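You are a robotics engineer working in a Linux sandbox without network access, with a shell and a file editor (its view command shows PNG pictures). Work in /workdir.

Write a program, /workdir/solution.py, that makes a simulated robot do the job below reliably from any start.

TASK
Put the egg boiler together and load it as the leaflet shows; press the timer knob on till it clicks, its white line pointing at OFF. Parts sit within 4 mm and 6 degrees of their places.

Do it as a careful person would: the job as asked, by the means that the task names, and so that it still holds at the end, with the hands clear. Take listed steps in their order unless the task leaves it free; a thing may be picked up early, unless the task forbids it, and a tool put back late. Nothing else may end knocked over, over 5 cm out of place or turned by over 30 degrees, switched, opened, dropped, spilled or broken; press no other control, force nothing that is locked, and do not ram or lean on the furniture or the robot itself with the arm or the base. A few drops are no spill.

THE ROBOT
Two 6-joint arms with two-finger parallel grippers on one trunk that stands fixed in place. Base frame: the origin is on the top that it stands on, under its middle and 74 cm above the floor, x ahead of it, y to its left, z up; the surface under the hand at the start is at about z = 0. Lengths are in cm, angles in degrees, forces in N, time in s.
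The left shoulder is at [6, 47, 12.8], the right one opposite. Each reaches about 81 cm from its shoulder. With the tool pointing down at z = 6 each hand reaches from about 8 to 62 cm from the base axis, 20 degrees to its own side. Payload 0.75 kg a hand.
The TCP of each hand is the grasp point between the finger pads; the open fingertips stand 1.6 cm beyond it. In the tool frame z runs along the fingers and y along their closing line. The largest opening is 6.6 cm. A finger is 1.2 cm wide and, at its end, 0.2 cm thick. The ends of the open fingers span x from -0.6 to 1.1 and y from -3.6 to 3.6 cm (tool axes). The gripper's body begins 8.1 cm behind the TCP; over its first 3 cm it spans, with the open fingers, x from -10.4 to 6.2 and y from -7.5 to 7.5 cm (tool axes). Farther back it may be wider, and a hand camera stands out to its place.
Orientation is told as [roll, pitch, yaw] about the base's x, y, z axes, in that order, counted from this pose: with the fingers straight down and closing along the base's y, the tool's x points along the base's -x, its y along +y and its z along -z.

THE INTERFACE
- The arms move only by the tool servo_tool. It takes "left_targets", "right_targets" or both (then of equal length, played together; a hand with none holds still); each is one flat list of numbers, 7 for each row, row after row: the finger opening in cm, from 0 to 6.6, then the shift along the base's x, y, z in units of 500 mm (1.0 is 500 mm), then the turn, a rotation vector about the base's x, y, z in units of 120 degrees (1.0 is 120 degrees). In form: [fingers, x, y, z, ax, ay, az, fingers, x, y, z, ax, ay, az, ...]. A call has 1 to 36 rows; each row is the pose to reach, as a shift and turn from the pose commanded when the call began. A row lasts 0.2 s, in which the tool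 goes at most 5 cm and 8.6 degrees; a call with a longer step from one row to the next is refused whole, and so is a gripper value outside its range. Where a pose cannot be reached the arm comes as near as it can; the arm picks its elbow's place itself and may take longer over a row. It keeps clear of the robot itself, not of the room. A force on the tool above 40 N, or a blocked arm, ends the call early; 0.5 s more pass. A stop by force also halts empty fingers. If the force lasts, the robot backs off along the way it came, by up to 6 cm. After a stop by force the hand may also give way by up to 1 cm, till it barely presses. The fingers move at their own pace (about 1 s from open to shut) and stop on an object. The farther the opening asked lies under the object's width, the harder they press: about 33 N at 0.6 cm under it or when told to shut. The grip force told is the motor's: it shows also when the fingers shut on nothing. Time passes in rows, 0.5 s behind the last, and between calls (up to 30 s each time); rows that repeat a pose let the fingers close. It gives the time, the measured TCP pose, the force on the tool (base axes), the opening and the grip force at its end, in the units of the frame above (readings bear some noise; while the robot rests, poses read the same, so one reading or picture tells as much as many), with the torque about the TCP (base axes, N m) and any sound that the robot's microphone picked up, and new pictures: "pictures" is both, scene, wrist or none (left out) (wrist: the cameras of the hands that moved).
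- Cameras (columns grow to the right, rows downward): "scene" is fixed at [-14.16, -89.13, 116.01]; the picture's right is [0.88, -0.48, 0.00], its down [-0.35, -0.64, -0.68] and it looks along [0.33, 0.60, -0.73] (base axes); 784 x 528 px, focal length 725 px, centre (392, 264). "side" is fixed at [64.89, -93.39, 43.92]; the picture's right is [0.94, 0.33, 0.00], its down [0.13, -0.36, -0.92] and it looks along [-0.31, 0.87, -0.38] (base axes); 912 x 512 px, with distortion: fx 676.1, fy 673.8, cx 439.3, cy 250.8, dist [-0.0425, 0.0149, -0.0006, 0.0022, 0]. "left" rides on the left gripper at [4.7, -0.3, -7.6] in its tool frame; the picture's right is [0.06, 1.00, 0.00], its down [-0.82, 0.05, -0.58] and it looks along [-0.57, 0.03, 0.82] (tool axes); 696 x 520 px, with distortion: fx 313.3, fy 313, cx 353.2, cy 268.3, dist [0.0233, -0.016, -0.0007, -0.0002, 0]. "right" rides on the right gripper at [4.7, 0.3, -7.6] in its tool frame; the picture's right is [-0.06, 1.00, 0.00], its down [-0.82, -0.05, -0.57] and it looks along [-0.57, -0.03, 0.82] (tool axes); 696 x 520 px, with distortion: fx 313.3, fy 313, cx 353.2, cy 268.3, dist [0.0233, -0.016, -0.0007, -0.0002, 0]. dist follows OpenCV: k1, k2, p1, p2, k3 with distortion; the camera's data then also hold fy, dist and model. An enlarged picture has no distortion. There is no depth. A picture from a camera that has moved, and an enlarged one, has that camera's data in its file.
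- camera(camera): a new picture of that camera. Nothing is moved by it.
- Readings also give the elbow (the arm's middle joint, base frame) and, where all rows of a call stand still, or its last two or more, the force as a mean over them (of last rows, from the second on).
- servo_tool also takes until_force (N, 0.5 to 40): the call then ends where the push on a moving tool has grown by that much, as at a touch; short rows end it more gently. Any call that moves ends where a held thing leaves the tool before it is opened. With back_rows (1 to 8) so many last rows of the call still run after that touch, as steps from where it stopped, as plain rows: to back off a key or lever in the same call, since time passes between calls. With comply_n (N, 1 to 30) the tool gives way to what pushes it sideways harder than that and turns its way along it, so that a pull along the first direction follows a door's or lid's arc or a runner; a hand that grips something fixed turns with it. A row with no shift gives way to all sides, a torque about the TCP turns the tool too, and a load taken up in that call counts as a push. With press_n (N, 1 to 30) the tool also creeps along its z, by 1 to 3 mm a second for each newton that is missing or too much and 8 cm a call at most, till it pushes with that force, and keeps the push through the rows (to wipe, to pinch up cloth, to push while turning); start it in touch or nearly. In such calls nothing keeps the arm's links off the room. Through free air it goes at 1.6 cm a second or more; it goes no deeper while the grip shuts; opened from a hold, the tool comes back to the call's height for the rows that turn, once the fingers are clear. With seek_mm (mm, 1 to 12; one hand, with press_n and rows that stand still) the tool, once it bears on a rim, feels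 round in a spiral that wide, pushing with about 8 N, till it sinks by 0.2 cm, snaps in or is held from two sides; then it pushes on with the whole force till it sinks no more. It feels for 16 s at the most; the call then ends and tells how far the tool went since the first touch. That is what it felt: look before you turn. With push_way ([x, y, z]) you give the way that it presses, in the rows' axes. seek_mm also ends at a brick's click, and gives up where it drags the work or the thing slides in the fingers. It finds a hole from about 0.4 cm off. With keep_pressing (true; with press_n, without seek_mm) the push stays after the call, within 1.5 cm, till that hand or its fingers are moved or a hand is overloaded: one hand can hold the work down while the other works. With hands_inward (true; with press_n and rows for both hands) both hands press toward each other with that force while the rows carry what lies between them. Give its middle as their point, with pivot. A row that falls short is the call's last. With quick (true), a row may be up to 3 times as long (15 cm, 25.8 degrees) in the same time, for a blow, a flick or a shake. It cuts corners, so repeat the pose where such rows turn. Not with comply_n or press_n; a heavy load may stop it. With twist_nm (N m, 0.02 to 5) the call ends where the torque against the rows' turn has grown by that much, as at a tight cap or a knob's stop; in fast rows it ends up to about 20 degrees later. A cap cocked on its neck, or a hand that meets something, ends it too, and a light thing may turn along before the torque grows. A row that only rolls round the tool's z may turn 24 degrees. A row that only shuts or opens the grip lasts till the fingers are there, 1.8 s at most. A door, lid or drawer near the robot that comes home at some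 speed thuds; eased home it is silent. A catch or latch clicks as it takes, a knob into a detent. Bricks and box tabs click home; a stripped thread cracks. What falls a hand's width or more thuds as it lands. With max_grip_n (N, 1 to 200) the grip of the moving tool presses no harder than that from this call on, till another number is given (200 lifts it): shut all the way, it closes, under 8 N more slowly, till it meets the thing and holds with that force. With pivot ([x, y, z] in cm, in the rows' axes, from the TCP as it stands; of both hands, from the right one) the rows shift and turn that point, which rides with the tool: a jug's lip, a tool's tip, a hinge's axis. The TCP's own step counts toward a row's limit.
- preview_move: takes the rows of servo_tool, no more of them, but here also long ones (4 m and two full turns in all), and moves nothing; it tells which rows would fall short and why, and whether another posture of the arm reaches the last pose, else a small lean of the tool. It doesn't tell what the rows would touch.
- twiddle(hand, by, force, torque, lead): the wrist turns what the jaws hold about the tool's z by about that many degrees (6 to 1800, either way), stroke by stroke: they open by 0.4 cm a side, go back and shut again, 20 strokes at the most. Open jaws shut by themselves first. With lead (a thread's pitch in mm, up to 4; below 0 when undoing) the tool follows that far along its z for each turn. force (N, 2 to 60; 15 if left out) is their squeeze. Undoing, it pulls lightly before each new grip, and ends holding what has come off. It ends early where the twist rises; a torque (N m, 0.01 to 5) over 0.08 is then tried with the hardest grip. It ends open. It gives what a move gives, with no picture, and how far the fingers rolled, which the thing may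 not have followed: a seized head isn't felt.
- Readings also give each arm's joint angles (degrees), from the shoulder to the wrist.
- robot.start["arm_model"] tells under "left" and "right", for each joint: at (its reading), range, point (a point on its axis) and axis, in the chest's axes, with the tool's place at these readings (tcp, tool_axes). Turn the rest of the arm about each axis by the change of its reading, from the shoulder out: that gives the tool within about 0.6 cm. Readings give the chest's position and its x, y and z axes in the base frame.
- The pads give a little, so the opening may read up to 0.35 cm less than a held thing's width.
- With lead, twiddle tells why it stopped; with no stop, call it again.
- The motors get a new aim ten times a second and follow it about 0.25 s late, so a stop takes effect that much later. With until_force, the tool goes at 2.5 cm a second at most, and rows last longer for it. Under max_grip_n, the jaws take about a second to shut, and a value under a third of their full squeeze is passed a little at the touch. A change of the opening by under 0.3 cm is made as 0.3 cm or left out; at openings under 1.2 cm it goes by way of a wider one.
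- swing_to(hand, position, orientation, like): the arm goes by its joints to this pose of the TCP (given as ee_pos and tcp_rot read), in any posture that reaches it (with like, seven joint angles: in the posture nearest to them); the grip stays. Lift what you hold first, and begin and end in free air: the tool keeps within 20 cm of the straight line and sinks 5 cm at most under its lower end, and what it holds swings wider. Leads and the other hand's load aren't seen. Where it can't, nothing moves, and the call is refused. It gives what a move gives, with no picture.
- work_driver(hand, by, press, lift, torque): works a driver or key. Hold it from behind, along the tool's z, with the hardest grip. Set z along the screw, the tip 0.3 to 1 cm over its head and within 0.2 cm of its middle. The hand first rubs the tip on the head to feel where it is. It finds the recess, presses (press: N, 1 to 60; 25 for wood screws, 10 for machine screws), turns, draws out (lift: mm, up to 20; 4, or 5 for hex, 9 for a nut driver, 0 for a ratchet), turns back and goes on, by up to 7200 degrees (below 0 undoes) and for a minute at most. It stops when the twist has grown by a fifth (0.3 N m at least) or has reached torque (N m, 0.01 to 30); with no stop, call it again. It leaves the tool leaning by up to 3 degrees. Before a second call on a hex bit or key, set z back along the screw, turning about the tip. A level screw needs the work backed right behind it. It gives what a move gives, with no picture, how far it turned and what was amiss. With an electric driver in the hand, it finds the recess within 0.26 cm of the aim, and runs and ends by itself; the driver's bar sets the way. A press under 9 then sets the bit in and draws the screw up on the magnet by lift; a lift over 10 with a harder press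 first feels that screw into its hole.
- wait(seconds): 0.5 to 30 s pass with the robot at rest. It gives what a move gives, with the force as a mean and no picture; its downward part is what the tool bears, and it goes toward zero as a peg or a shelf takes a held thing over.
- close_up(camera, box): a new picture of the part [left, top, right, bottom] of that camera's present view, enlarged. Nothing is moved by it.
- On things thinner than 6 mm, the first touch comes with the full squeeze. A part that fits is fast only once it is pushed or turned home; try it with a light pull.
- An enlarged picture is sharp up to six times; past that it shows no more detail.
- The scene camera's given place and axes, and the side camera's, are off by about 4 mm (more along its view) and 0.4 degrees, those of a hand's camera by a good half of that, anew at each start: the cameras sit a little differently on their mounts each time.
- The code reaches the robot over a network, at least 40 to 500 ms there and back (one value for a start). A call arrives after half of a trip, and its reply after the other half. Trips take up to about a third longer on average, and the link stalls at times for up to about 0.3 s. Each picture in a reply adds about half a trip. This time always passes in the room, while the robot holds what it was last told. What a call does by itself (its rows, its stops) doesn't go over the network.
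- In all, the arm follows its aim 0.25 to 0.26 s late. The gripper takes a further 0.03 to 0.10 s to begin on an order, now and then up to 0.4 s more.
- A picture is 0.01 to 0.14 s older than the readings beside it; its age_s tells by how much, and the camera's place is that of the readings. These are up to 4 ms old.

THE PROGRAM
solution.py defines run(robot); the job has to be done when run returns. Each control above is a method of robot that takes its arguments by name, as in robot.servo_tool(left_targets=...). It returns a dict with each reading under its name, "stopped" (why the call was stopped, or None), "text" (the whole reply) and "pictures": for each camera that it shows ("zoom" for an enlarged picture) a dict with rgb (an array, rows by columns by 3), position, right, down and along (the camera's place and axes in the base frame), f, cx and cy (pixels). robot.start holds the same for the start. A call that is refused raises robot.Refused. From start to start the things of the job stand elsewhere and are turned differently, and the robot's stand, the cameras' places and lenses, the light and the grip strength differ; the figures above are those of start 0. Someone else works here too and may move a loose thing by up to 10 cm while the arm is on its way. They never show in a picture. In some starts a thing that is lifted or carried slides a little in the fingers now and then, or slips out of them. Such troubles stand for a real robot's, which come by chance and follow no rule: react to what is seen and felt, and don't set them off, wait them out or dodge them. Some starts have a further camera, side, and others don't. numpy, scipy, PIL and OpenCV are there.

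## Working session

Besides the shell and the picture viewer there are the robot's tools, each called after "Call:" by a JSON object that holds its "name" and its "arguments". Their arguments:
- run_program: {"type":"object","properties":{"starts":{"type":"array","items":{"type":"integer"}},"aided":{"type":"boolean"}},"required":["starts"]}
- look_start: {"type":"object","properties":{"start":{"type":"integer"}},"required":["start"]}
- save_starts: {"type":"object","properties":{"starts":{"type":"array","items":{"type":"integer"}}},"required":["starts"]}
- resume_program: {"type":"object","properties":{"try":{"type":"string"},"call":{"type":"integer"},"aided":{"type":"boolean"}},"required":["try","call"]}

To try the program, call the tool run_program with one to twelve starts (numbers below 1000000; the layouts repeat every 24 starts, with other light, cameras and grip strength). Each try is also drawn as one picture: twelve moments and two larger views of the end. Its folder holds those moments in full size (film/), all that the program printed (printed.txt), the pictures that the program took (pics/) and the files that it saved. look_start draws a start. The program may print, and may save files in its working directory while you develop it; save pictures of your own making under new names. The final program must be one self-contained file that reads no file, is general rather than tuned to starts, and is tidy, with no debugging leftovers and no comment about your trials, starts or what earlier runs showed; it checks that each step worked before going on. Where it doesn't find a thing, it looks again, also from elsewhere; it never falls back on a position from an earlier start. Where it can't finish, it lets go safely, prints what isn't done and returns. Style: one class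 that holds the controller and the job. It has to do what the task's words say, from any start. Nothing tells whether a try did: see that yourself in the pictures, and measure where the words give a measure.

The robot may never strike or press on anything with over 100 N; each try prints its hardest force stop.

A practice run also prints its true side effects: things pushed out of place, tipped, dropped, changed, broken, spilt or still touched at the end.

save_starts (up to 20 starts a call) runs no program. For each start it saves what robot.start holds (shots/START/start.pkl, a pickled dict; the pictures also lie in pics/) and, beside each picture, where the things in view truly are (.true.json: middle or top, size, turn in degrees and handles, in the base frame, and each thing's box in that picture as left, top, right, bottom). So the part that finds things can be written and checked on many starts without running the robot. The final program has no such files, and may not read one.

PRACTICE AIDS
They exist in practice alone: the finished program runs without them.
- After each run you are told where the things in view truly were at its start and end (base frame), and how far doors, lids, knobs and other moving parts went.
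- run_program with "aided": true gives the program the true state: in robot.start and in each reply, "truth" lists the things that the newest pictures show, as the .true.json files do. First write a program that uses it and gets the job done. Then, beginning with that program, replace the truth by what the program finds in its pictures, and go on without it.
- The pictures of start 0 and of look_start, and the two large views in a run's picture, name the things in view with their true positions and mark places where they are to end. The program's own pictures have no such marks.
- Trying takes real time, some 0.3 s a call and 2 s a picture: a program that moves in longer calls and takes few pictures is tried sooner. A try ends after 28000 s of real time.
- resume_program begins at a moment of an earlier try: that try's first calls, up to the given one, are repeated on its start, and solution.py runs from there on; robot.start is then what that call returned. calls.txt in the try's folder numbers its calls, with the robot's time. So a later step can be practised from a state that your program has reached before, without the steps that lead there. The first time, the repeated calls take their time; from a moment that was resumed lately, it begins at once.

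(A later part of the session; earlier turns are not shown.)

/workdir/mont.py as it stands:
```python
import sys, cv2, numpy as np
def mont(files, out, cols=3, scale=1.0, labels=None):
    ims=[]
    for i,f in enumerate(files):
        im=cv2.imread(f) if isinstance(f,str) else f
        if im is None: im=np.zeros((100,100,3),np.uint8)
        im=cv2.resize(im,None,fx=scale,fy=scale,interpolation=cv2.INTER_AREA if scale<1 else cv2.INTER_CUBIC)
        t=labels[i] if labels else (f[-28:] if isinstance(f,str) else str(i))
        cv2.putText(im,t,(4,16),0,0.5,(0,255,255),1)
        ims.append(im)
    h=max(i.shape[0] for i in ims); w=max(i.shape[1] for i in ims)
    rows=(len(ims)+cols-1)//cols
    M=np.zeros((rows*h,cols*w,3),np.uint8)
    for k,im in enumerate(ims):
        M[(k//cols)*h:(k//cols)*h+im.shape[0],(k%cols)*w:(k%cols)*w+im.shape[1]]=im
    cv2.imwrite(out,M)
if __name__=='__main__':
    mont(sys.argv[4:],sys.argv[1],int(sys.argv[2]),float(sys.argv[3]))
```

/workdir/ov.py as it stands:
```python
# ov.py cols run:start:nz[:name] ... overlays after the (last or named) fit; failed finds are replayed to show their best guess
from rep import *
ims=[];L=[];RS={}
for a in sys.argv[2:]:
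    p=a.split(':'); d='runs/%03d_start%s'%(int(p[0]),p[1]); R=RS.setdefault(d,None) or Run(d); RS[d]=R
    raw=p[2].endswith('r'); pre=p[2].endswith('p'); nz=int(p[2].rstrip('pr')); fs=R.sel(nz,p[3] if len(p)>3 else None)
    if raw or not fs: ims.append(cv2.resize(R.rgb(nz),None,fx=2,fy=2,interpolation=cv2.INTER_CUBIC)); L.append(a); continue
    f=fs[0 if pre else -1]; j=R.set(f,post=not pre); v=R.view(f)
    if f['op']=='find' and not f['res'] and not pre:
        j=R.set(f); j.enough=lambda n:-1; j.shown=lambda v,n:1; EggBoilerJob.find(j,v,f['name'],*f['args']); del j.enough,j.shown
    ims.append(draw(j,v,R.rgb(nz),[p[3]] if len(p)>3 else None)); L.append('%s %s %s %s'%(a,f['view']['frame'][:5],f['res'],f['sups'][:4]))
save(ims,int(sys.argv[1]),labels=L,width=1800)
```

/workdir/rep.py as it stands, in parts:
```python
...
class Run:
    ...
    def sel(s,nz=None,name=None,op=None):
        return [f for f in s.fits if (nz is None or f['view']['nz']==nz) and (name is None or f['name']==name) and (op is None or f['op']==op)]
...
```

Call:
{"name": "run_program", "arguments": {"starts": [12,14,0,17], "aided": true}}

```text
start 12: the program ran to its end; ended at 1272 s after 896 calls; force stops 0; side effects: eb top rack is still touched; picture: runs/014_start12/film.png
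truly, at the start (base frame, cm): egg boiler base middle [35.1, -0.1, 3.9], turned -86.0 degrees; water dish middle [27.3, -36.9, 1.6], turned 22.0 degrees; red egg rack middle [29.5, 19.2, 3.4], turned -90.0 degrees; white egg middle [19.5, 37.0, 2.9], turned 175.0 degrees; white egg middle [32.0, 40.1, 4.3], turned -90.0 degrees; white egg middle [21.5, 30.5, 3.7], turned -92.0 degrees; white egg middle [32.1, 33.3, 4.3], turned -90.0 degrees; steam ring middle [53.5, 38.8, 4.0], turned 51.0 degrees; white cup rack middle [28.3, -20.4, 3.1], turned -90.0 degrees; poaching cup middle [41.8, 16.7, 2.2], turned -119.0 degrees; poaching cup middle [50.2, 15.3, 2.2], turned -90.0 degrees; boiler lid middle [52.5, -40.8, 4.8], turned -129.0 degrees; timer knob middle [51.3, -17.3, 1.7], turned -57.0 degrees; green drying board middle [37.7, 27.7, 1.2], turned -90.0 degrees; green drying board middle [36.6, -28.5, 0.4], turned -90.0 degrees; egg boiler leaflet middle [65.7, 0.6, 13.3], turned -89.0 degrees
truly, at the end (base frame, cm): egg boiler base middle [35.1, -0.1, 3.9], turned -86.0 degrees; water dish middle [37.7, 0.0, 4.8], turned 64.0 degrees; red egg rack middle [37.6, 0.0, 9.6], turned -85.0 degrees; white egg middle [40.4, 3.4, 9.2], turned -4.0 degrees; white egg middle [34.2, 2.8, 9.1], turned -115.0 degrees; white egg middle [41.0, -2.8, 9.2], turned -93.0 degrees; white egg middle [34.7, -3.4, 9.2], turned -26.0 degrees; steam ring middle [37.7, 0.2, 10.4], turned 19.0 degrees; white cup rack middle [25.0, 43.1, 28.3], turned -35.0 degrees; poaching cup middle [41.8, 16.7, 2.2], turned -119.0 degrees; poaching cup middle [50.2, 15.3, 2.2], turned -90.0 degrees; boiler lid middle [52.5, -40.8, 4.8], turned -129.0 degrees; timer knob middle [26.9, -0.7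, 3.9], turned -86.0 degrees; red napkin middle [30.8, -57.1, 2.1], its own corners [[31.3, -55.2, 0.1], [40.4, -59.5, 0.2], [37.2, -49.0, 0.1], [20.7, -53.4, 0.1]], 33% lying open; green drying board middle [36.6, -28.5, 0.4], turned -90.0 degrees; green drying board middle [37.7, 27.7, 1.2], turned -90.0 degrees
  s.log('INSTALL',name,'call',n,'clock',s.reading['clock']); r=super().install(name)
                                                                 ~~~~~~~~~~~~~~~^^^^^^
  File "/workdir/core.py", line 1195, in install
    raise Setback(f"the {name} could not be seated")
RuntimeError: the cup rack could not be seated
offsets {'left': array([ 0.14,  0.23, -0.35, -0.24, -0.07, -2.46]), 'right': array([ 0.62,  0.23, -0.43, -1.86, -0.42, -0.99])}
real 2218 s {'servo_tool': 1695, 'close_up': 357}

start 14: the program ran to its end; ended at 637 s after 380 calls; force stops 0; side effects: none; picture: runs/014_start14/film.png
truly, at the start (base frame, cm): egg boiler base middle [35.7, 1.2, 3.9], turned -92.0 degrees; water dish middle [26.6, -39.3, 1.6], turned 148.0 degrees; red egg rack middle [29.3, 19.5, 3.4], turned -90.0 degrees; white egg middle [25.1, 40.4, 4.3], turned -90.0 degrees; white egg middle [31.9, 40.4, 4.3], turned -90.0 degrees; white egg middle [18.2, 21.1, 2.9], turned 5.0 degrees; white egg middle [31.9, 33.6, 4.3], turned -90.0 degrees; steam ring middle [44.8, 45.9, 4.1], turned 95.0 degrees; white cup rack middle [29.3, -19.8, 3.1], turned -90.0 degrees; poaching cup middle [43.5, 21.0, 2.2], turned -90.0 degrees; poaching cup middle [50.0, 15.5, 2.2], turned -90.0 degrees; boiler lid middle [45.0, -35.5, 5.0], turned -90.0 degrees; timer knob middle [48.4, -17.7, 1.7], turned -75.0 degrees; red napkin middle [30.8, -57.2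, 2.1], its own corners [[31.3, -55.2, 0.1], [40.4, -59.6, 0.2], [37.1, -49.0, 0.1], [20.7, -53.4, 0.1]], 33% lying open; green drying board middle [37.5, -28.0, 0.4], turned -90.0 degrees; green drying board middle [37.5, 28.0, 1.2], turned -90.0 degrees
truly, at the end (base frame, cm): egg boiler base middle [35.7, 1.2, 3.9], turned -92.0 degrees; water dish middle [26.6, -39.3, 1.6], turned 148.0 degrees; red egg rack middle [29.3, 19.5, 3.4], turned -90.0 degrees; white egg middle [25.1, 40.4, 4.3], turned -90.0 degrees; white egg middle [31.9, 40.4, 4.3], turned -90.0 degrees; white egg middle [18.2, 21.1, 2.9], turned 5.0 degrees; white egg middle [31.9, 33.6, 4.3], turned -90.0 degrees; steam ring middle [44.8, 45.9, 4.1], turned 95.0 degrees; white cup rack middle [29.3, -19.8, 3.1], turned -90.0 degrees; poaching cup middle [43.5, 21.0, 2.2], turned -90.0 degrees; poaching cup middle [50.0, 15.5, 2.2], turned -90.0 degrees; boiler lid middle [45.0, -35.5, 5.0], turned -90.0 degrees; timer knob middle [43.0, -8.6, 1.4], turned 88.0 degrees; red napkin middle [30.8, -57.2, 2.1], its own corners [[31.3, -55.2, 0.1], [40.4, -59.6, 0.2], [37.1, -49.0, 0.1], [20.7, -53.4, 0.1]], 33% lying open; green drying board middle [37.5, 28.0, 1.2], turned -90.0 degrees; green drying board middle [37.5, -28.0, 0.4], turned -90.0 degrees
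all
    s.log('INSTALL',name,'call',n,'clock',s.reading['clock']); r=super().install(name)
                                                                 ~~~~~~~~~~~~~~~^^^^^^
  File "/workdir/core.py", line 1195, in install
    raise Setback(f"the {name} could not be seated")
RuntimeError: the knob could not be seated
offsets {'left': array([-2.01,  0.28, -0.13,  5.04, -1.86,  1.21]), 'right': array([-0.16,  0.06, -0.7 ,  0.5 , -0.08, -1.  ])}
real 702 s {'servo_tool': 345, 'close_up': 225}

start 0: the program ran to its end; ended at 123 s after 73 calls; force stops 0; side effects: none; picture: runs/014_start0/film.png
truly, at the start (base frame, cm): egg boiler base middle [37.0, 0.0, 3.9], turned -90.0 degrees; water dish middle [26.2, -39.7, 1.6], turned 11.0 degrees; red egg rack middle [29.3, 19.5, 3.4], turned -90.0 degrees; white egg middle [19.3, 47.0, 2.1], turned -174.0 degrees; white egg middle [31.9, 40.4, 4.3], turned -90.0 degrees; white egg middle [17.3, 30.6, 2.2], turned 89.0 degrees; white egg middle [31.9, 33.6, 4.3], turned -90.0 degrees; steam ring middle [50.9, 42.9, 4.0], turned -137.0 degrees; white cup rack middle [27.4, -19.5, 3.1], turned -90.0 degrees; poaching cup middle [43.5, 21.0, 2.2], turned -90.0 degrees; poaching cup middle [45.2, 13.2, 2.2], turned 102.0 degrees; boiler lid middle [50.6, -36.0, 5.0], turned 55.0 degrees; timer knob middle [40.7, -12.2, 1.7], turned -37.0 degrees; green drying board middle [37.5, 28.0, 1.2], turned -90.0 degrees; green drying board middle [35.7, -27.7, 0.4], turned -90.0 degrees; egg boiler leaflet middle [66.6, -1.6, 13.3], turned -90.0 degrees
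truly, at the end (base frame, cm): egg boiler base middle [37.0, 0.0, 3.9], turned -90.0 degrees; water dish middle [26.2, -39.7, 1.6], turned 11.0 degrees; red egg rack middle [29.3, 19.5, 3.4], turned -90.0 degrees; white egg middle [19.3, 47.0, 2.1], turned -174.0 degrees; white egg middle [31.9, 40.4, 4.3], turned -90.0 degrees; white egg middle [17.3, 30.6, 2.2], turned 89.0 degrees; white egg middle [31.9, 33.6, 4.3], turned -90.0 degrees; steam ring middle [50.9, 42.9, 4.0], turned -137.0 degrees; white cup rack middle [27.4, -19.5, 3.1], turned -90.0 degrees; poaching cup middle [43.5, 21.0, 2.2], turned -90.0 degrees; poaching cup middle [45.2, 13.2, 2.2], turned 102.0 degrees; boiler lid middle [50.6, -36.0, 5.0], turned 55.0 degrees; timer knob middle [40.7, -12.2, 1.7], turned -37.0 degrees; red napkin middle [30.8, -57.2, 2.1], its own corners [[31.3, -55.2, 0.1], [40.4, -59.6, 0.2], [37.1, -49.0, 0.1], [20.7, -53.4, 0.1]], 33% lying open; green drying board middle [35.7, -27.7, 0.4], turned -90.0 degrees; green drying board middle [37.5, 28.0, 1.2], turned -90.0 degrees
dev.py", line 103, in locate
    def locate(s,name): s.log('LOCATE',name); return super().locate(name)
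                                                     ~~~~~~~~~~~~~~^^^^^^
  File "/workdir/core.py", line 1018, in locate
    raise Setback(f"the {name} is nowhere to be seen")
RuntimeError: the base is nowhere to be seen
offsets {'left': array([ 0.3 ,  0.1 ,  0.43, -0.6 , -0.38, -1.72]), 'right': array([-0.97, -0.22,  0.29,  2.69, -0.56, -4.05])}
real 171 s {'servo_tool': 79, 'close_up': 50}

start 17: the program ran to its end; ended at 121 s after 73 calls; force stops 0; side effects: none; picture: runs/014_start17/film.png
truly, at the start (base frame, cm): egg boiler base middle [35.8, -0.2, 3.9], turned 83.0 degrees; water dish middle [27.5, -38.0, 1.6], turned -90.0 degrees; red egg rack middle [29.3, 19.5, 3.4], turned -90.0 degrees; white egg middle [15.1, 35.3, 2.2], turned -83.0 degrees; white egg middle [31.9, 40.4, 4.3], turned -90.0 degrees; white egg middle [17.6, 28.8, 2.9], turned -29.0 degrees; white egg middle [31.9, 33.6, 4.3], turned -90.0 degrees; steam ring middle [48.4, 41.0, 4.1], turned -118.0 degrees; white cup rack middle [29.3, -19.8, 3.1], turned -90.0 degrees; poaching cup middle [40.8, 20.0, 2.2], turned 174.0 degrees; poaching cup middle [50.0, 15.5, 2.2], turned -90.0 degrees; boiler lid middle [50.7, -32.1, 5.0], turned -170.0 degrees; timer knob middle [51.0, -19.4, 1.7], turned -82.0 degrees; green drying board middle [37.5, 28.0, 1.2], turned -90.0 degrees; green drying board middle [37.5, -28.0, 0.4], turned -90.0 degrees; egg boiler leaflet middle [66.6, 1.4, 13.3], turned -89.0 degrees
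truly, at the end (base frame, cm): egg boiler base middle [35.8, -0.2, 3.9], turned 83.0 degrees; water dish middle [27.5, -38.0, 1.6], turned -90.0 degrees; red egg rack middle [29.3, 19.5, 3.4], turned -90.0 degrees; white egg middle [15.1, 35.3, 2.2], turned -83.0 degrees; white egg middle [31.9, 40.4, 4.3], turned -90.0 degrees; white egg middle [17.6, 28.8, 2.9], turned -29.0 degrees; white egg middle [31.9, 33.6, 4.3], turned -90.0 degrees; steam ring middle [48.4, 41.0, 4.1], turned -118.0 degrees; white cup rack middle [29.3, -19.8, 3.1], turned -90.0 degrees; poaching cup middle [40.8, 20.0, 2.2], turned 174.0 degrees; poaching cup middle [50.0, 15.5, 2.2], turned -90.0 degrees; boiler lid middle [50.7, -32.1, 5.0], turned -170.0 degrees; timer knob middle [51.0, -19.4, 1.7], turned -82.0 degrees; red napkin middle [30.8, -57.2, 2.1], its own corners [[31.3, -55.2, 0.1], [40.4, -59.6, 0.2], [37.1, -49.0, 0.1], [20.7, -53.4, 0.1]], 33% lying open; green drying board middle [37.5, -28.0, 0.4], turned -90.0 degrees; green drying board middle [37.5, 28.0, 1.2], turned -90.0 degrees
dev.py", line 103, in locate
    def locate(s,name): s.log('LOCATE',name); return super().locate(name)
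                                                     ~~~~~~~~~~~~~~^^^^^^
  File "/workdir/core.py", line 1018, in locate
    raise Setback(f"the {name} is nowhere to be seen")
RuntimeError: the base is nowhere to be seen
offsets {'left': array([-0.31,  0.23,  0.31, -0.32,  0.16, -5.84]), 'right': array([-1.12, -0.  ,  0.13,  1.97,  2.1 ,  3.38])}
real 167 s {'servo_tool': 77, 'close_up': 49}
```

```bash
cd /workdir; ls runs | tail -5; grep -E 'base|Error' runs/014_start0/printed.txt | cut -c1-200 | head -24; grep -E 'base|Error' runs/014_start17/printed.txt | cut -c1-200 | head -12
```

```text
013_start12
014_start0
014_start12
014_start14
014_start17
[5 z1] find left 1 base True [0.89, 0.17, 0.22, 0.19] err [ 0.04 -0.3  -0.  ] tilt 0.0/0 yaw -0.7
[13 z8] find left 7 base False [0.31, 0.09, 0.21, 0.16] 
[44 z29] MISSING base
[44 z29] LOCATE base
[73 z46] MISSING base
    self.locate("base")
RuntimeError: the base is nowhere to be seen
[5 z1] find left 1 base False [0.42, 0.18, 0.18, 0.25] 
[29 z21] find left 21 base False [0.32, 0.2, 0.15, 0.1] 
[42 z28] find right28 base False [0.34, 0.17, 0.1, 0.13] 
[43 z28] MISSING base
[43 z28] LOCATE base
[59 z40] find left 39 base False [0.31, 0.15] 
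[66 z43] find right43 base False [0.22, 0.42, 0.12, 0.18] 
[73 z46] MISSING base
    self.locate("base")
RuntimeError: the base is nowhere to be seen
```

```bash
cd /workdir; grep -E 'INSTALL|DONE|MOVE|LOCATE|Trying|FOLLOW|ROUTE|MISSING' runs/014_start12/printed.txt | cut -c1-190 | head -70
```

```text
[44 z29] INSTALL knob call 44 clock 69.6
[44 z29] MOVE knob
[44 z29] ROUTE knob right z [ 0.01  0.   -1.  ] y [-0.63  0.78 -0.  ]  [ 51.62 -17.48   1.98]
[89 z44] ROUTE knob right z [-0.02  0.03 -1.  ] y [-0.07  1.    0.03]  [27.17 -0.7   4.2 ]
[96 z45] FOLLOW True ['heard: snap']
[101 z47] DONE knob in base [10.92 -0.    3.04] turn [-2.17 -0.78  0.46] misfit 0.39 TRUE [10.82  0.02  3.9 ] tilt 0 yaw 0.0
[101 z47] INSTALL dish call 101 clock 145.1
[101 z47] MOVE dish
[101 z47] ROUTE dish right z [-0.    0.01 -1.  ] y [-0.64  0.77  0.01]  [ 27.62 -37.06   1.75]
[137 z58] DONE dish in base [-0.05  0.07  3.99] turn [-0.13  0.06] misfit 0.22 TRUE [-0.1   0.08  4.8 ] tilt 0 yaw 150.0
[137 z58] INSTALL egg rack call 137 clock 193.2
[137 z58] MOVE egg rack
[137 z58] ROUTE egg rack left z [ 0.12 -0.14 -0.98] y [0.76 0.65 0.  ]  [29.86 19.32  3.48]
[179 z73] DONE egg rack in base [-0.1  -0.    7.04] turn [  0.66  -0.12 179.84] misfit 0.23 TRUE [-0.1   0.08  9.6 ] tilt 0 yaw 0.0
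[179 z73] INSTALL egg call 179 clock 238.8
[179 z73] MOVE egg 1
[179 z73] ROUTE egg 1 left z [ 0.19 -0.19 -0.96] y [0.72 0.7  0.01]  [21.79 30.58  3.75]
[215 z84] MOVE egg 2
[215 z84] ROUTE egg 2 left z [-0.29  0.19 -0.94] y [0.54 0.84 0.01]  [32.3  33.46  4.35]
Trying again: the egg 2 is not seen in the fingers.
[229 z87] LOCATE egg 2
[235 z91] MOVE egg 2
[235 z91] ROUTE egg 2 left z [-0.21  0.18 -0.96] y [0.62 0.79 0.01]  [32.24 33.52  4.33]
Trying again: the egg 2 is not seen in the fingers.
[251 z94] LOCATE egg 2
[257 z98] MOVE egg 2
[257 z98] ROUTE egg 2 left z [-0.22  0.32 -0.92] y [0.77 0.63 0.04]  [32.25 33.51  4.24]
Trying again: the egg 2 is not seen in the fingers.
[270 z101] LOCATE egg 2
[276 z105] MOVE egg 2
[276 z105] ROUTE egg 2 left z [-0.27  0.2  -0.94] y [0.43 0.9  0.06]  [32.23 33.46  4.26]
Trying again: the egg 2 is not seen in the fingers.
[292 z108] LOCATE egg 2
[298 z112] MOVE egg 2
[298 z112] ROUTE egg 2 left z [ 0.19 -0.23 -0.96] y [0.87 0.5  0.05]  [32.23 33.44  4.28]
[329 z123] MOVE egg 4
[329 z123] ROUTE egg 4 left z [ 0.05 -0.04 -1.  ] y [ 0.62  0.78 -0.  ]  [19.81 37.07  2.98]
[353 z134] MOVE egg 4
[353 z134] ROUTE egg 4 left z [-0.03 -0.03 -1.  ] y [-0.72  0.7  -0.  ]  [40.82  3.45  9.38]
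[385 z145] MOVE egg 3
[385 z145] ROUTE egg 3 left z [ 0.   -0.01 -1.  ] y [ 0.22  0.97 -0.01]  [32.27 40.27  4.22]
[419 z156] MOVE egg 2
[419 z156] ROUTE egg 2 right z [ 0.02  0.02 -1.  ] y [-0.79  0.62  0.  ]  [34.97 -3.53  9.42]
[454 z167] DONE egg 1 in base [-3.21  3.2   9.25] turn [ 0.51 -0.27] misfit 0.54 TRUE [-3.19  3.2   9.2 ] tilt 2 yaw -9.0
[454 z167] DONE egg 2 in base [3.14 3.33 9.18] turn [ 3.48 -1.55] misfit 0.64 TRUE [3.14 3.36 9.2 ] tilt 4 yaw 58.0
[454 z167] DONE egg 3 in base [ 3.24 -2.94  9.16] turn [ 1.57 -1.22] misfit 0.52 TRUE [ 3.2  -2.86  9.2 ] tilt 2 yaw -28.0
[454 z167] DONE egg 4 in base [-3.03 -3.07  9.23] turn [ 0.33 -2.02] misfit 0.50 TRUE [-3.02 -3.02  9.2 ] tilt 2 yaw 81.0
[454 z167] INSTALL ring call 454 clock 619.9
[454 z167] MOVE ring
[454 z167] ROUTE ring left z [ 0.02 -0.02 -1.  ] y [-0.17  0.98 -0.02]  [53.84 38.99  3.99]
[486 z178] DONE ring in base [-0.03 -0.05  6.99] turn [-0.22  0.29] misfit 0.13 TRUE [-0.01 -0.03 10.4 ] tilt 0 yaw 110.0
[486 z178] INSTALL cup rack call 486 clock 665.1
[486 z178] MOVE cup rack
[486 z178] ROUTE cup rack right z [ 0.16  0.2  -0.97] y [-0.77  0.64  0.  ]  [ 28.58 -20.58   3.28]
[523 z189] MOVE cup rack
[523 z189] ROUTE cup rack left z [ 0.18 -0.26 -0.95] y [ 0.81  0.58 -0.  ]  [37.9   0.01 15.56]
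Trying again: the cup rack does not go in.
[584 z210] LOCATE cup rack
[589 z214] MOVE cup rack
[589 z214] ROUTE cup rack left z [ 0.14 -0.32 -0.94] y [ 0.91  0.42 -0.01]  [38.04 -0.21 15.9 ]
Trying again: the cup rack does not go in.
[647 z235] LOCATE cup rack
[653 z239] MOVE cup rack
[653 z239] ROUTE cup rack left z [ 0.14 -0.32 -0.94] y [0.91 0.41 0.  ]  [38.   -0.51 16.13]
Trying again: the cup rack is not seen in the fingers.
[720 z260] LOCATE cup rack
[753 z276] MISSING cup rack
Trying again: the cup rack is nowhere to be seen.
[753 z276] LOCATE cup rack
[776 z287] MOVE cup rack
```

```bash
cd /workdir; export OMP_NUM_THREADS=1; sed -n 1,8p runs/014_start0/printed.txt | cut -c1-200; python3 - <<'E'
from rep import *
for d in ('runs/014_start0','runs/014_start17'):
    R=Run(d)
    for f in R.sel(name='base'): print(f['view']['nz'],f['view']['frame'][:5],f['res'],f['sups'],f['args'])
    print()
E
python3 ov.py 3 14:0:1:base 14:0:2:base 14:0:7:base 14:17:1:base 14:17:21:base 14:17:43:base
```

```text
[1 z-1] travel left [26.  43.  27.8] q [-11. -17.  96.  -1. 101.   1.] miss [ 0.2  -0.01 -0.05] 2.0s cpu 0.0
[2 z-1] travel right [ 26.  -43.   27.8] q [ 10. -17.  95.   1. 102.  -1.] miss [ 0.01  0.01 -0.72] 3.8s cpu 0.0
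[3 z-1] travel left [29.66  6.96 27.86] q [-61.  28.  48.   3.  95. -19.] miss [-0.18  0.09  0.42] 3.4s cpu 0.0
[4 z0] fingers left True 0.9 [ 0.09  0.05 -0.11] [ 0.07 -0.04 -0.16]
[5 z1] find left 1 egg rack False [0.23, 0.94, 0.08, 0.12] 
[5 z1] find left 1 cup rack False [0.26, 0.89, 0.25, 0.18] 
[5 z1] find left 1 base True [0.89, 0.17, 0.22, 0.19] err [ 0.04 -0.3  -0.  ] tilt 0.0/0 yaw -0.7
[6 z2] find left 1 knob True [0.8, 0.15, 0.24, 0.48] err [-0.27 -0.9  -0.13] tilt 0.1/0 yaw -80.7
1 left  True [0.89, 0.17, 0.22, 0.19] ()
2 left  False [0.24, 0.29] ([array([39.54, -0.33,  0.  ])],)
7 left  False [0.31, 0.09, 0.21, 0.16] ()
13 left  False [0.11, 0.11, 0.12, 0.11] ()
19 left  False [0.15, 0.06, 0.13, 0.15] ()
22 left  False [0.25, 0.16, 0.2, 0.14] ()
24 right False [0.2, 0.13, 0.11, 0.14] ()
25 right False [0.27, 0.11, 0.15, 0.16] ()
27 right False [0.1, 0.22, 0.14] ()
28 right False [0.23, 0.13, 0.18, 0.16] ()
29 right False [0.2, 0.16, 0.13, 0.11] ()
30 left  False [0.2, 0.25, 0.12, 0.16] ()
31 left  False [0.22, 0.1, 0.11, 0.14] ()
35 left  False [0.1, 0.09, 0.11, 0.11] ()
39 left  False [0.18] ()
41 left  False [0.15, 0.16, 0.18, 0.14] ()
42 right False [0.18, 0.18, 0.22, 0.15] ()
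43 right False [0.19, 0.27, 0.15, 0.15] ()
44 right False [0.12, 0.12, 0.14, 0.13] ()
45 right False [0.11, 0.13, 0.03] ()
46 right False [0.12, 0.09, 0.15, 0.08] ()

1 left  False [0.42, 0.18, 0.18, 0.25] ()
6 left  False [0.19, 0.14, 0.07, 0.16] ()
12 left  False [0.24, 0.11, 0.1, 0.12] ()
17 left  False [0.15, 0.13, 0.17, 0.12] ()
21 left  False [0.32, 0.2, 0.15, 0.1] ()
23 right False [0.18, 0.21, 0.1, 0.14] ()
24 right False [0.17, 0.17, 0.15, 0.14] ()
26 right False [0.17, 0.22, 0.16, 0.13] ()
27 right False [0.14, 0.15, 0.18, 0.21] ()
28 right False [0.34, 0.17, 0.1, 0.13] ()
29 left  False [0.21, 0.15, 0.09, 0.19] ()
30 left  False [0.27, 0.08, 0.07, 0.18] ()
34 left  False [0.06, 0.07, 0.1, 0.09] ()
39 left  False [0.31, 0.15] ()
41 left  False [0.15, 0.15, 0.17, 0.12] ()
42 right False [0.21, 0.23, 0.21, 0.15] ()
43 right False [0.22, 0.42, 0.12, 0.18] ()
44 right False [0.19, 0.12, 0.15, 0.15] ()
45 right False [] ()
46 right False [0.11, 0.19, 0.12, 0.11] ()
```

View /workdir/view/a.png

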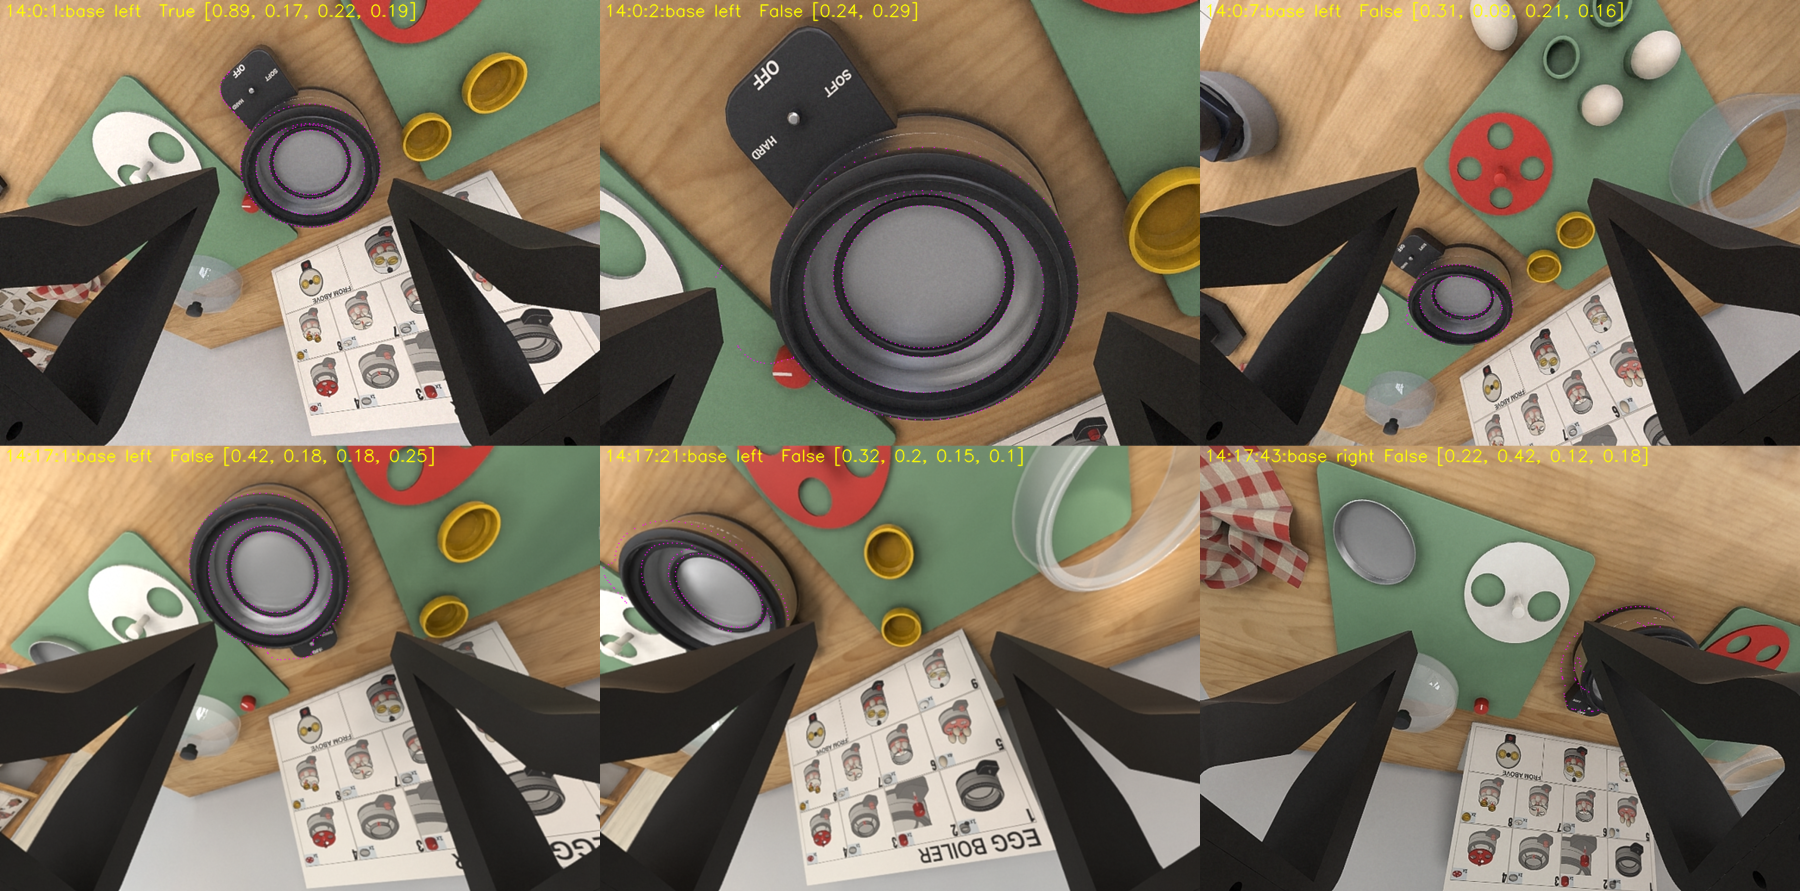

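```bash
cd /workdir; grep -vE 'travel|find|track .* base True' runs/014_start14/printed.txt | awk '/INSTALL knob/{f=1} f' | cut -c1-210 | head -48
```

```text
[43 z28] INSTALL knob call 43 clock 75.2
[43 z28] MOVE knob
[43 z28] ROUTE knob right z [-0.01  0.   -1.  ] y [-0.3   0.95  0.  ]  [ 48.75 -17.86   1.95]
[46 z29] track right29 knob True [0.92] err [ 0.4  -0.05  0.05] tilt 0.5/0 yaw -0.4
[47 z29] glide (0.25,) [1.63 0.14] left [ 0.14 -0.05  0.07] [ 0.29  0.16 -0.13] F [1.6, 0.6, 4.1]
[48 z30] track right30 knob True [0.93] err [ 0.45 -0.04  0.04] tilt 0.5/0 yaw -0.5
[52 z30] glide () [1.25 0.33 0.38 0.14 0.1 ] left [-0.05  0.04  0.16] [ 0.17  0.11 -0.14] F [-2.9, -0.9, -3.4]
[53 z30] fingers (0, 200) 2.71 29.2
[54 z30] glide (1,) [1.5  0.24] left [-0.1   0.02  0.44] [ 0.45 -0.61 -0.04] F [0.7, 0.5, -5.6]
[55 z31] track right31 knob True [0.92] err [ 0.49 -0.01  0.01] tilt 0.5/1 yaw -0.1
[55 z31]   in hand: shift [-0.05 -0.02 -0.11] turn [ 0.28 -0.89 -0.09] | knob in base [21.49  0.73  3.57] turn [  -0.14   -0.69 -102.1 ]
[57 z32] track left 32 knob True [0.76] err [ 0.27 -0.05  0.1 ] tilt 2.4/3 yaw -0.4
[58 z33] track right33 base False [0.21, 0.15] err [ 4.14 -2.4  -0.04] tilt 0.1/0 yaw 119.0
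[58 z33] track right33 knob True [0.89] err [ 0.37 -0.04  0.11] tilt 2.8/3 yaw -0.2
[58 z33]   in hand: shift [-0.03 -0.01 -0.17] turn [ 0.01 -0.13 -0.1 ] | knob in base [11.43  0.27  6.26] turn [-2.39  1.49 -0.11] TRUE [-5.95  9.91  7.  ] tilt 3 yaw 119.0
[60 z33] glide (0.2, 2, 0.6) [1.17 0.71] left [ 0.19 -0.03  0.48] [ 0.36 -0.63 -0.3 ] F [7.5, 8.9, -4.0]
[61 z34] track left 34 knob True [0.84] err [ 0.34 -0.09  0.01] tilt 1.9/1 yaw -1.3
[62 z35] track right35 base False [0.21, 0.2] err [ 4.15 -2.39 -0.04] tilt 0.1/0 yaw 119.0
[62 z35] track right35 knob True [0.89] err [ 0.35 -0.1   0.01] tilt 0.8/1 yaw -0.8
[62 z35]   in hand: shift [-0.02 -0.02 -0.18] turn [ 0.1   0.5  -0.05] | knob in base [10.93 -0.25  3.76] turn [-0.64 -0.68  0.24] TRUE [-5.24  9.64  4.6 ] tilt 1 yaw 120.0
[67 z35] glide (0.1, 5, 0.6) [0.34 0.39 0.37 0.13 0.13] left [-0.1  -0.15 -0.38] [-0.41  0.33  0.14] F [-8.7, -9.4, -0.6]
[68 z35] glide (0.1, 1, 0.6) [0.72] left [-0.04 -0.11 -0.39] [-0.37  0.24  0.05] F [0.6, 0.5, 3.5]
[69 z36] track left 36 knob True [0.85] err [ 0.39 -0.05  0.04] tilt 0.8/2 yaw -0.0
[70 z37] track right37 base False [0.23, 0.23] err [ 4.15 -2.38 -0.04] tilt 0.1/0 yaw 119.0
[70 z37] track right37 knob True [0.91] err [ 0.39 -0.05  0.05] tilt 0.5/2 yaw 0.0
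[70 z37]   in hand: shift [-0.02 -0.01 -0.18] turn [ 0.16  0.62 -0.16] | knob in base [10.9   0.04  3.6 ] turn [0.43 0.08 0.06] TRUE [-5.44  9.53  4.4 ] tilt 2 yaw 119.0
[71 z37] glide (0.08, 5, 0.6) [0.23 0.04] left [ 0.03 -0.03 -0.03] [-0.05  0.12 -0.16] F [0.0, 1.2, 3.7]
[72 z37] fingers (4,) 3.99 0.1
[73 z37] glide (1, 2) [2.   0.42] left [ 0.05 -0.06  0.82] [ 0.61 -0.81 -0.05] F [2.0, 2.7, -4.4]
[75 z38] track left 38 knob False [0.3, 0.57] err [ 0.68 -0.11  2.55] tilt 0.1/90 yaw -61.0
[76 z39] track right39 base False [0.21, 0.21] err [ 4.15 -2.38 -0.04] tilt 0.1/0 yaw 119.0
[76 z39] track right39 knob False [0.08, 0.1] err [ 0.68 -0.11  2.55] tilt 0.1/90 yaw -61.0
[76 z39]   placed: knob in base [10.95  0.    3.1 ] turn [-0. -0. -0.] misfit 0.00 TRUE [-5.14  9.54  1.4 ] tilt 90 yaw -180.0
[78 z40] track left 40 knob False [0.3, 0.39] err [ 0.68 -0.11  2.55] tilt 0.1/90 yaw -61.1
[79 z41] track right41 base False [0.16, 0.26] err [ 4.15 -2.38 -0.04] tilt 0.1/0 yaw 118.9
[79 z41] track right41 knob False [0.02, 0.32] err [ 0.68 -0.11  2.55] tilt 0.1/90 yaw -61.1
[79 z41]   placed: knob in base [10.95 -0.    3.1 ] turn [ 0. -0. -0.] misfit 0.00 TRUE [-5.14  9.54  1.4 ] tilt 90 yaw -180.0
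[81 z42] track left 42 knob False [0.37, 0.0] err [ 0.68 -0.11  2.55] tilt 0.1/90 yaw -61.1
[82 z43] track right43 base False [0.19, 0.19] err [ 4.16 -2.38 -0.04] tilt 0.1/0 yaw 118.9
[82 z43] track right43 knob False [0.16, 0.05] err [ 0.68 -0.11  2.55] tilt 0.1/90 yaw -61.1
[82 z43]   placed: knob in base [10.95  0.    3.1 ] turn [-0. -0. -0.] misfit 0.00 TRUE [-5.14  9.54  1.4 ] tilt 90 yaw -180.0
[82 z43] LOCATE knob
[93 z48] track left 48 egg rack True [0.88] err [0.44 0.1  0.07] tilt 0.2/0 yaw -0.2
[93 z48] track left 48 cup rack True [0.76] err [0.24 0.06 0.33] tilt 0.1/0 yaw -0.3
[93 z48] track left 48 base False [0.28, 0.27] err [ 4.1  -2.35 -0.04] tilt 0.1/0 yaw 119.0
[93 z48] track left 48 dish True [0.8] err [11.97 40.56  1.85] tilt 0.5/0
[93 z48] track left 48 cup 1 True [0.68] err [ 0.58  0.02 -0.22] tilt 0.3/0
[95 z49] track left 49 egg rack True [0.94] err [0.43 0.1  0.08] tilt 0.3/0 yaw -0.2
```

```bash
cd /workdir; awk '/^\[486/{f=1} /^\[545/{f=0} f' runs/014_start12/printed.txt | grep -vE 'travel|find|track .* (base|ring) True'  | cut -c1-220 | head -50; grep -E '^\[22[0-9]' runs/014_start12/printed.txt | cut -c1-200 | head -12
```

```text
[486 z178]   placed: ring in base [-0.03 -0.05  6.99] turn [-0.22  0.29] misfit 0.13 TRUE [-0.01 -0.03 10.4 ] tilt 0 yaw 110.0
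[486 z178] DONE ring in base [-0.03 -0.05  6.99] turn [-0.22  0.29] misfit 0.13 TRUE [-0.01 -0.03 10.4 ] tilt 0 yaw 110.0
[486 z178] INSTALL cup rack call 486 clock 665.1
[486 z178] MOVE cup rack
[486 z178] ROUTE cup rack right z [ 0.16  0.2  -0.97] y [-0.77  0.64  0.  ]  [ 28.58 -20.58   3.28]
[489 z179] track right179 cup rack True [0.86] err [ 0.29 -0.12  0.18] tilt 0.2/0 yaw 0.5
[492 z179] glide (0.25,) [2.49 0.41 0.34 0.06] left [-0.05  0.02  0.07] [ 0.07 -0.14  0.26] F [-0.3, -1.4, -6.9]
[493 z180] track right180 cup rack True [0.86] err [ 0.3  -0.11  0.18] tilt 0.2/0 yaw 0.5
[494 z180] glide () [1.35 0.06] left [ 0.04 -0.02 -0.09] [-0.06  0.45 -0.1 ] F [2.2, 0.3, 4.5]
[495 z180] fingers (0, 200) 1.46 26.2
[496 z180] glide (1,) [1.5  0.18] left [0.05 0.05 0.28] [ 0.4  -0.33  0.23] F [1.8, -1.2, -6.6]
[497 z181] track right181 cup rack True [0.68] err [ 0.29 -0.22  0.15] tilt 0.8/0 yaw -1.5
[497 z181]   in hand: shift [ 0.05 -0.06  0.02] turn [-0.18 -0.77  1.97] | cup rack in base [10.93 19.92  3.63] turn [ -0.01   1.37 174.31]
[499 z182] track left 182 cup rack False [0.31, 0.51] err [ 0.24 -0.32  0.14] tilt 0.6/1 yaw -1.8
[500 z183] track right183 cup rack True [0.64] err [ 0.44 -0.32  0.24] tilt 0.4/1 yaw -1.7
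[500 z183]   in hand: shift [ 0.06 -0.09  0.02] turn [-0.35 -0.8   1.91] | cup rack in base [-0.53 -0.34 15.48] turn [   0.42    0.3  -179.85] TRUE [-0.46 -0.7  17.5 ] tilt 1 yaw 2.0
[502 z183] glide (0.2, 2, 0.6) [0.87 0.4 ] left [-0.    0.12  0.29] [ 0.26 -0.21  0.05] F [11.8, 16.0, 5.5]
[503 z184] track left 184 cup rack False [0.38, 0.6] err [ 0.36 -0.42  0.17] tilt 0.5/2 yaw -3.0
[504 z185] track right185 cup rack True [0.32, 0.69] err [ 0.39 -0.11 -0.08] tilt 3.8/2 yaw -0.8
[504 z185]   in hand: shift [ 0.1  -0.26  0.14] turn [-3.39 -4.03  0.45] | cup rack in base [-0.06 -0.25 13.66] turn [   0.4    -6.07 -177.89] TRUE [-0.02 -0.22 16.  ] tilt 2 yaw 3.0
[509 z185] glide (0.1, 5, 0.6) [0.36 0.4  0.4  0.16 0.15] left [0.03 0.21 0.2 ] [0.56 0.01 0.05] F [-8.7, -11.6, -6.2]
[510 z185] glide (0.1, 1, 0.6) [0.52] left [-0.03  0.26 -0.38] [0.13 0.1  0.24] F [8.9, 13.1, 10.1]
[511 z186] track left 186 cup rack False [0.25, 0.6] err [ 0.2  -0.35 -0.06] tilt 0.3/4 yaw -3.4
[512 z187] track right187 cup rack True [0.2, 0.68] err [ 0.31 -0.22 -0.14] tilt 3.2/4 yaw -0.1
[512 z187]   in hand: shift [ 0.11 -0.27  0.13] turn [-4.2  -7.58 -2.7 ] | cup rack in base [-0.26  0.03 13.4 ] turn [  -3.5    -3.8  -177.16] TRUE [-0.21 -0.11 15.8 ] tilt 4 yaw 3.0
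[517 z187] glide (0.08, 5, 0.6) [0.28 0.34 0.23 0.23 0.25] left [-0.03 -0.03 -0.48] [-0.47  0.28  0.09] F [1.0, 0.7, 17.2]
[518 z187] fingers (4,) 3.95 0.0
[520 z187] glide (1, 2) [2.06 1.63] left [0.55 0.97 0.42] [0.05 0.2  0.17] F [1.1, 0.4, -3.4]
[522 z188] track left 188 cup rack True [0.61] err [0.27 0.2  0.13] tilt 0.3/0 yaw 0.3
[523 z189] track right189 cup rack True [0.45, 0.78] err [ 0.3  -0.09  0.26] tilt 0.2/0 yaw 0.6
[523 z189]   placed: cup rack in base [ 0.04  0.07 13.3 ] turn [   0.31   -0.11 -178.56] misfit 0.82 TRUE [-0.01 -0.03 15.3 ] tilt 0 yaw 1.0
[523 z189] MOVE cup rack
[523 z189] ROUTE cup rack left z [ 0.18 -0.26 -0.95] y [ 0.81  0.58 -0.  ]  [37.9   0.01 15.56]
[526 z190] track left 190 cup rack True [0.67] err [0.28 0.04 0.24] tilt 0.2/0 yaw 0.4
[526 z190]   placed: cup rack in base [ 0.04 -0.06 13.28] turn [   0.25   -0.2  -178.75]
[527 z190] glide (0.25,) [1.94 0.12] left [0.05 0.09 0.12] [ 0.06 -0.09  0.23] F [1.2, -2.4, 4.4]
[528 z191] track left 191 cup rack True [0.64] err [0.27 0.04 0.22] tilt 0.1/0 yaw 0.4
[528 z191]   placed: cup rack in base [ 0.05 -0.06 13.26] turn [   0.16   -0.2  -178.74]
[529 z191] glide () [1.36 0.12] left [-0.09 -0.07  0.03] [ 0.14  0.25 -0.47] F [0.9, -1.8, 3.8]
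[530 z191] fingers (0, 200) 1.48 26.0
[531 z191] glide (1,) [1.5  0.23] left [-0.01 -0.02  0.43] [-0.63 -0.52 -0.13] F [-10.3, 13.9, -7.2]
[532 z192] track left 192 cup rack True [0.72] err [0.22 0.17 0.13] tilt 1.0/1 yaw 2.1
[532 z192]   in hand: shift [ 0.09  0.13 -0.19] turn [ 0.5  -1.1  -1.35] | cup rack in base [ 0.01 -0.26 15.77] turn [   1.17    0.85 -177.05]
[534 z193] track left 193 cup rack True [0.71] err [0.27 0.2  0.11] tilt 0.5/1 yaw 1.3
[535 z194] track right194 cup rack False [0.28, 0.51] err [0.27 0.2  0.12] tilt 0.5/1 yaw 1.3
[535 z194]   in hand: shift [ 0.1   0.15 -0.19] turn [ 0.69 -1.14 -1.38] | cup rack in base [-0.13 -0.   15.56] turn [   0.68   -0.22 -179.85] TRUE [-0.19  0.19 17.7 ] tilt 1 yaw -1.0
[537 z194] glide (0.2, 2, 0.6) [0.69 0.28] left [-0.09  0.05  0.4 ] [-0.2  -0.15 -0.08] F [10.1, -14.4, 4.5]
[538 z195] track left 195 cup rack True [0.48, 0.73] err [ 0.32  0.25 -0.05] tilt 2.8/2 yaw 1.8
[539 z196] track right196 cup rack False [0.33, 0.6] err [ 0.32  0.25 -0.05] tilt 2.8/2 yaw 1.8
[539 z196]   in hand: shift [ 0.12  0.15 -0.18] turn [ 1.65 -4.12 -0.14] | cup rack in base [-0.23  0.16 13.69] turn [  1.41  -4.04 178.59] TRUE [-0.19  0.29 16.  ] tilt 2 yaw -3.0
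[220 z85] glide (0.25,) [2.13 0.5  0.5  0.08] left [-0.08 -0.03 -0.01] [ 0.17 -0.13 -0.4 ] F [-2.9, 1.5, -3.5]
[221 z86] track left 86 egg 2 True [0.74] err [0.18 0.13 0.07] tilt 0.3/0
[222 z86] glide () [1.5 0.1] left [-0.04  0.09 -0.01] [0.03 0.15 0.19] F [1.0, -0.2, 2.5]
[223 z86] fingers (0, 10) 4.19 8.3
[224 z86] glide (1,) [1.5  0.15] left [ 0.08 -0.02  0.24] [-0.02 -0.35  0.24] F [-0.3, 0.8, -6.0]
[225 z87] track left 87 egg 2 False [0.59, 0.61] err [0.18 0.12 0.13] tilt 0.1/0
[225 z87]   in hand: shift [ 0.01 -0.   -0.09] turn [ 0.22  0.04 -0.15] | egg 2 in base [  3.35 -33.64   7.22] turn [-0.06  0.22]
[225 z87] glide (1, 1) [1.] left [0. 0. 2.] [-0. -0.  0.] F [-0.3, 0.8, -6.0]
[226 z87] travel left [32.8  33.1   7.68] q [-29.  21.  99.   1.  81.   6.] miss [ 0.09  0.15 -0.03] 1.5s cpu 0.0
[227 z87] glide (0.2, 2, 0.6) [1.42 0.15] left [-0.    0.12 -0.16] [0.32 0.28 0.01] F [0.8, -1.7, 3.2]
[228 z87] fingers (6.4,) 6.37 0.1
[229 z87] glide (1, 2) [2.33 0.09] left [ 0.02 -0.05  0.13] [-0.12 -0.52 -0.25] F [-0.7, 0.0, -5.7]
```

```bash
cd /workdir; export OMP_NUM_THREADS=1; python3 ov.py 3 "14:12:180:cup rack" "14:12:182:cup rack" "14:12:183:cup rack" "14:12:188:cup rack" "14:12:189:cup rack" "14:12:87:egg 2"
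```

```text
(no output)
```

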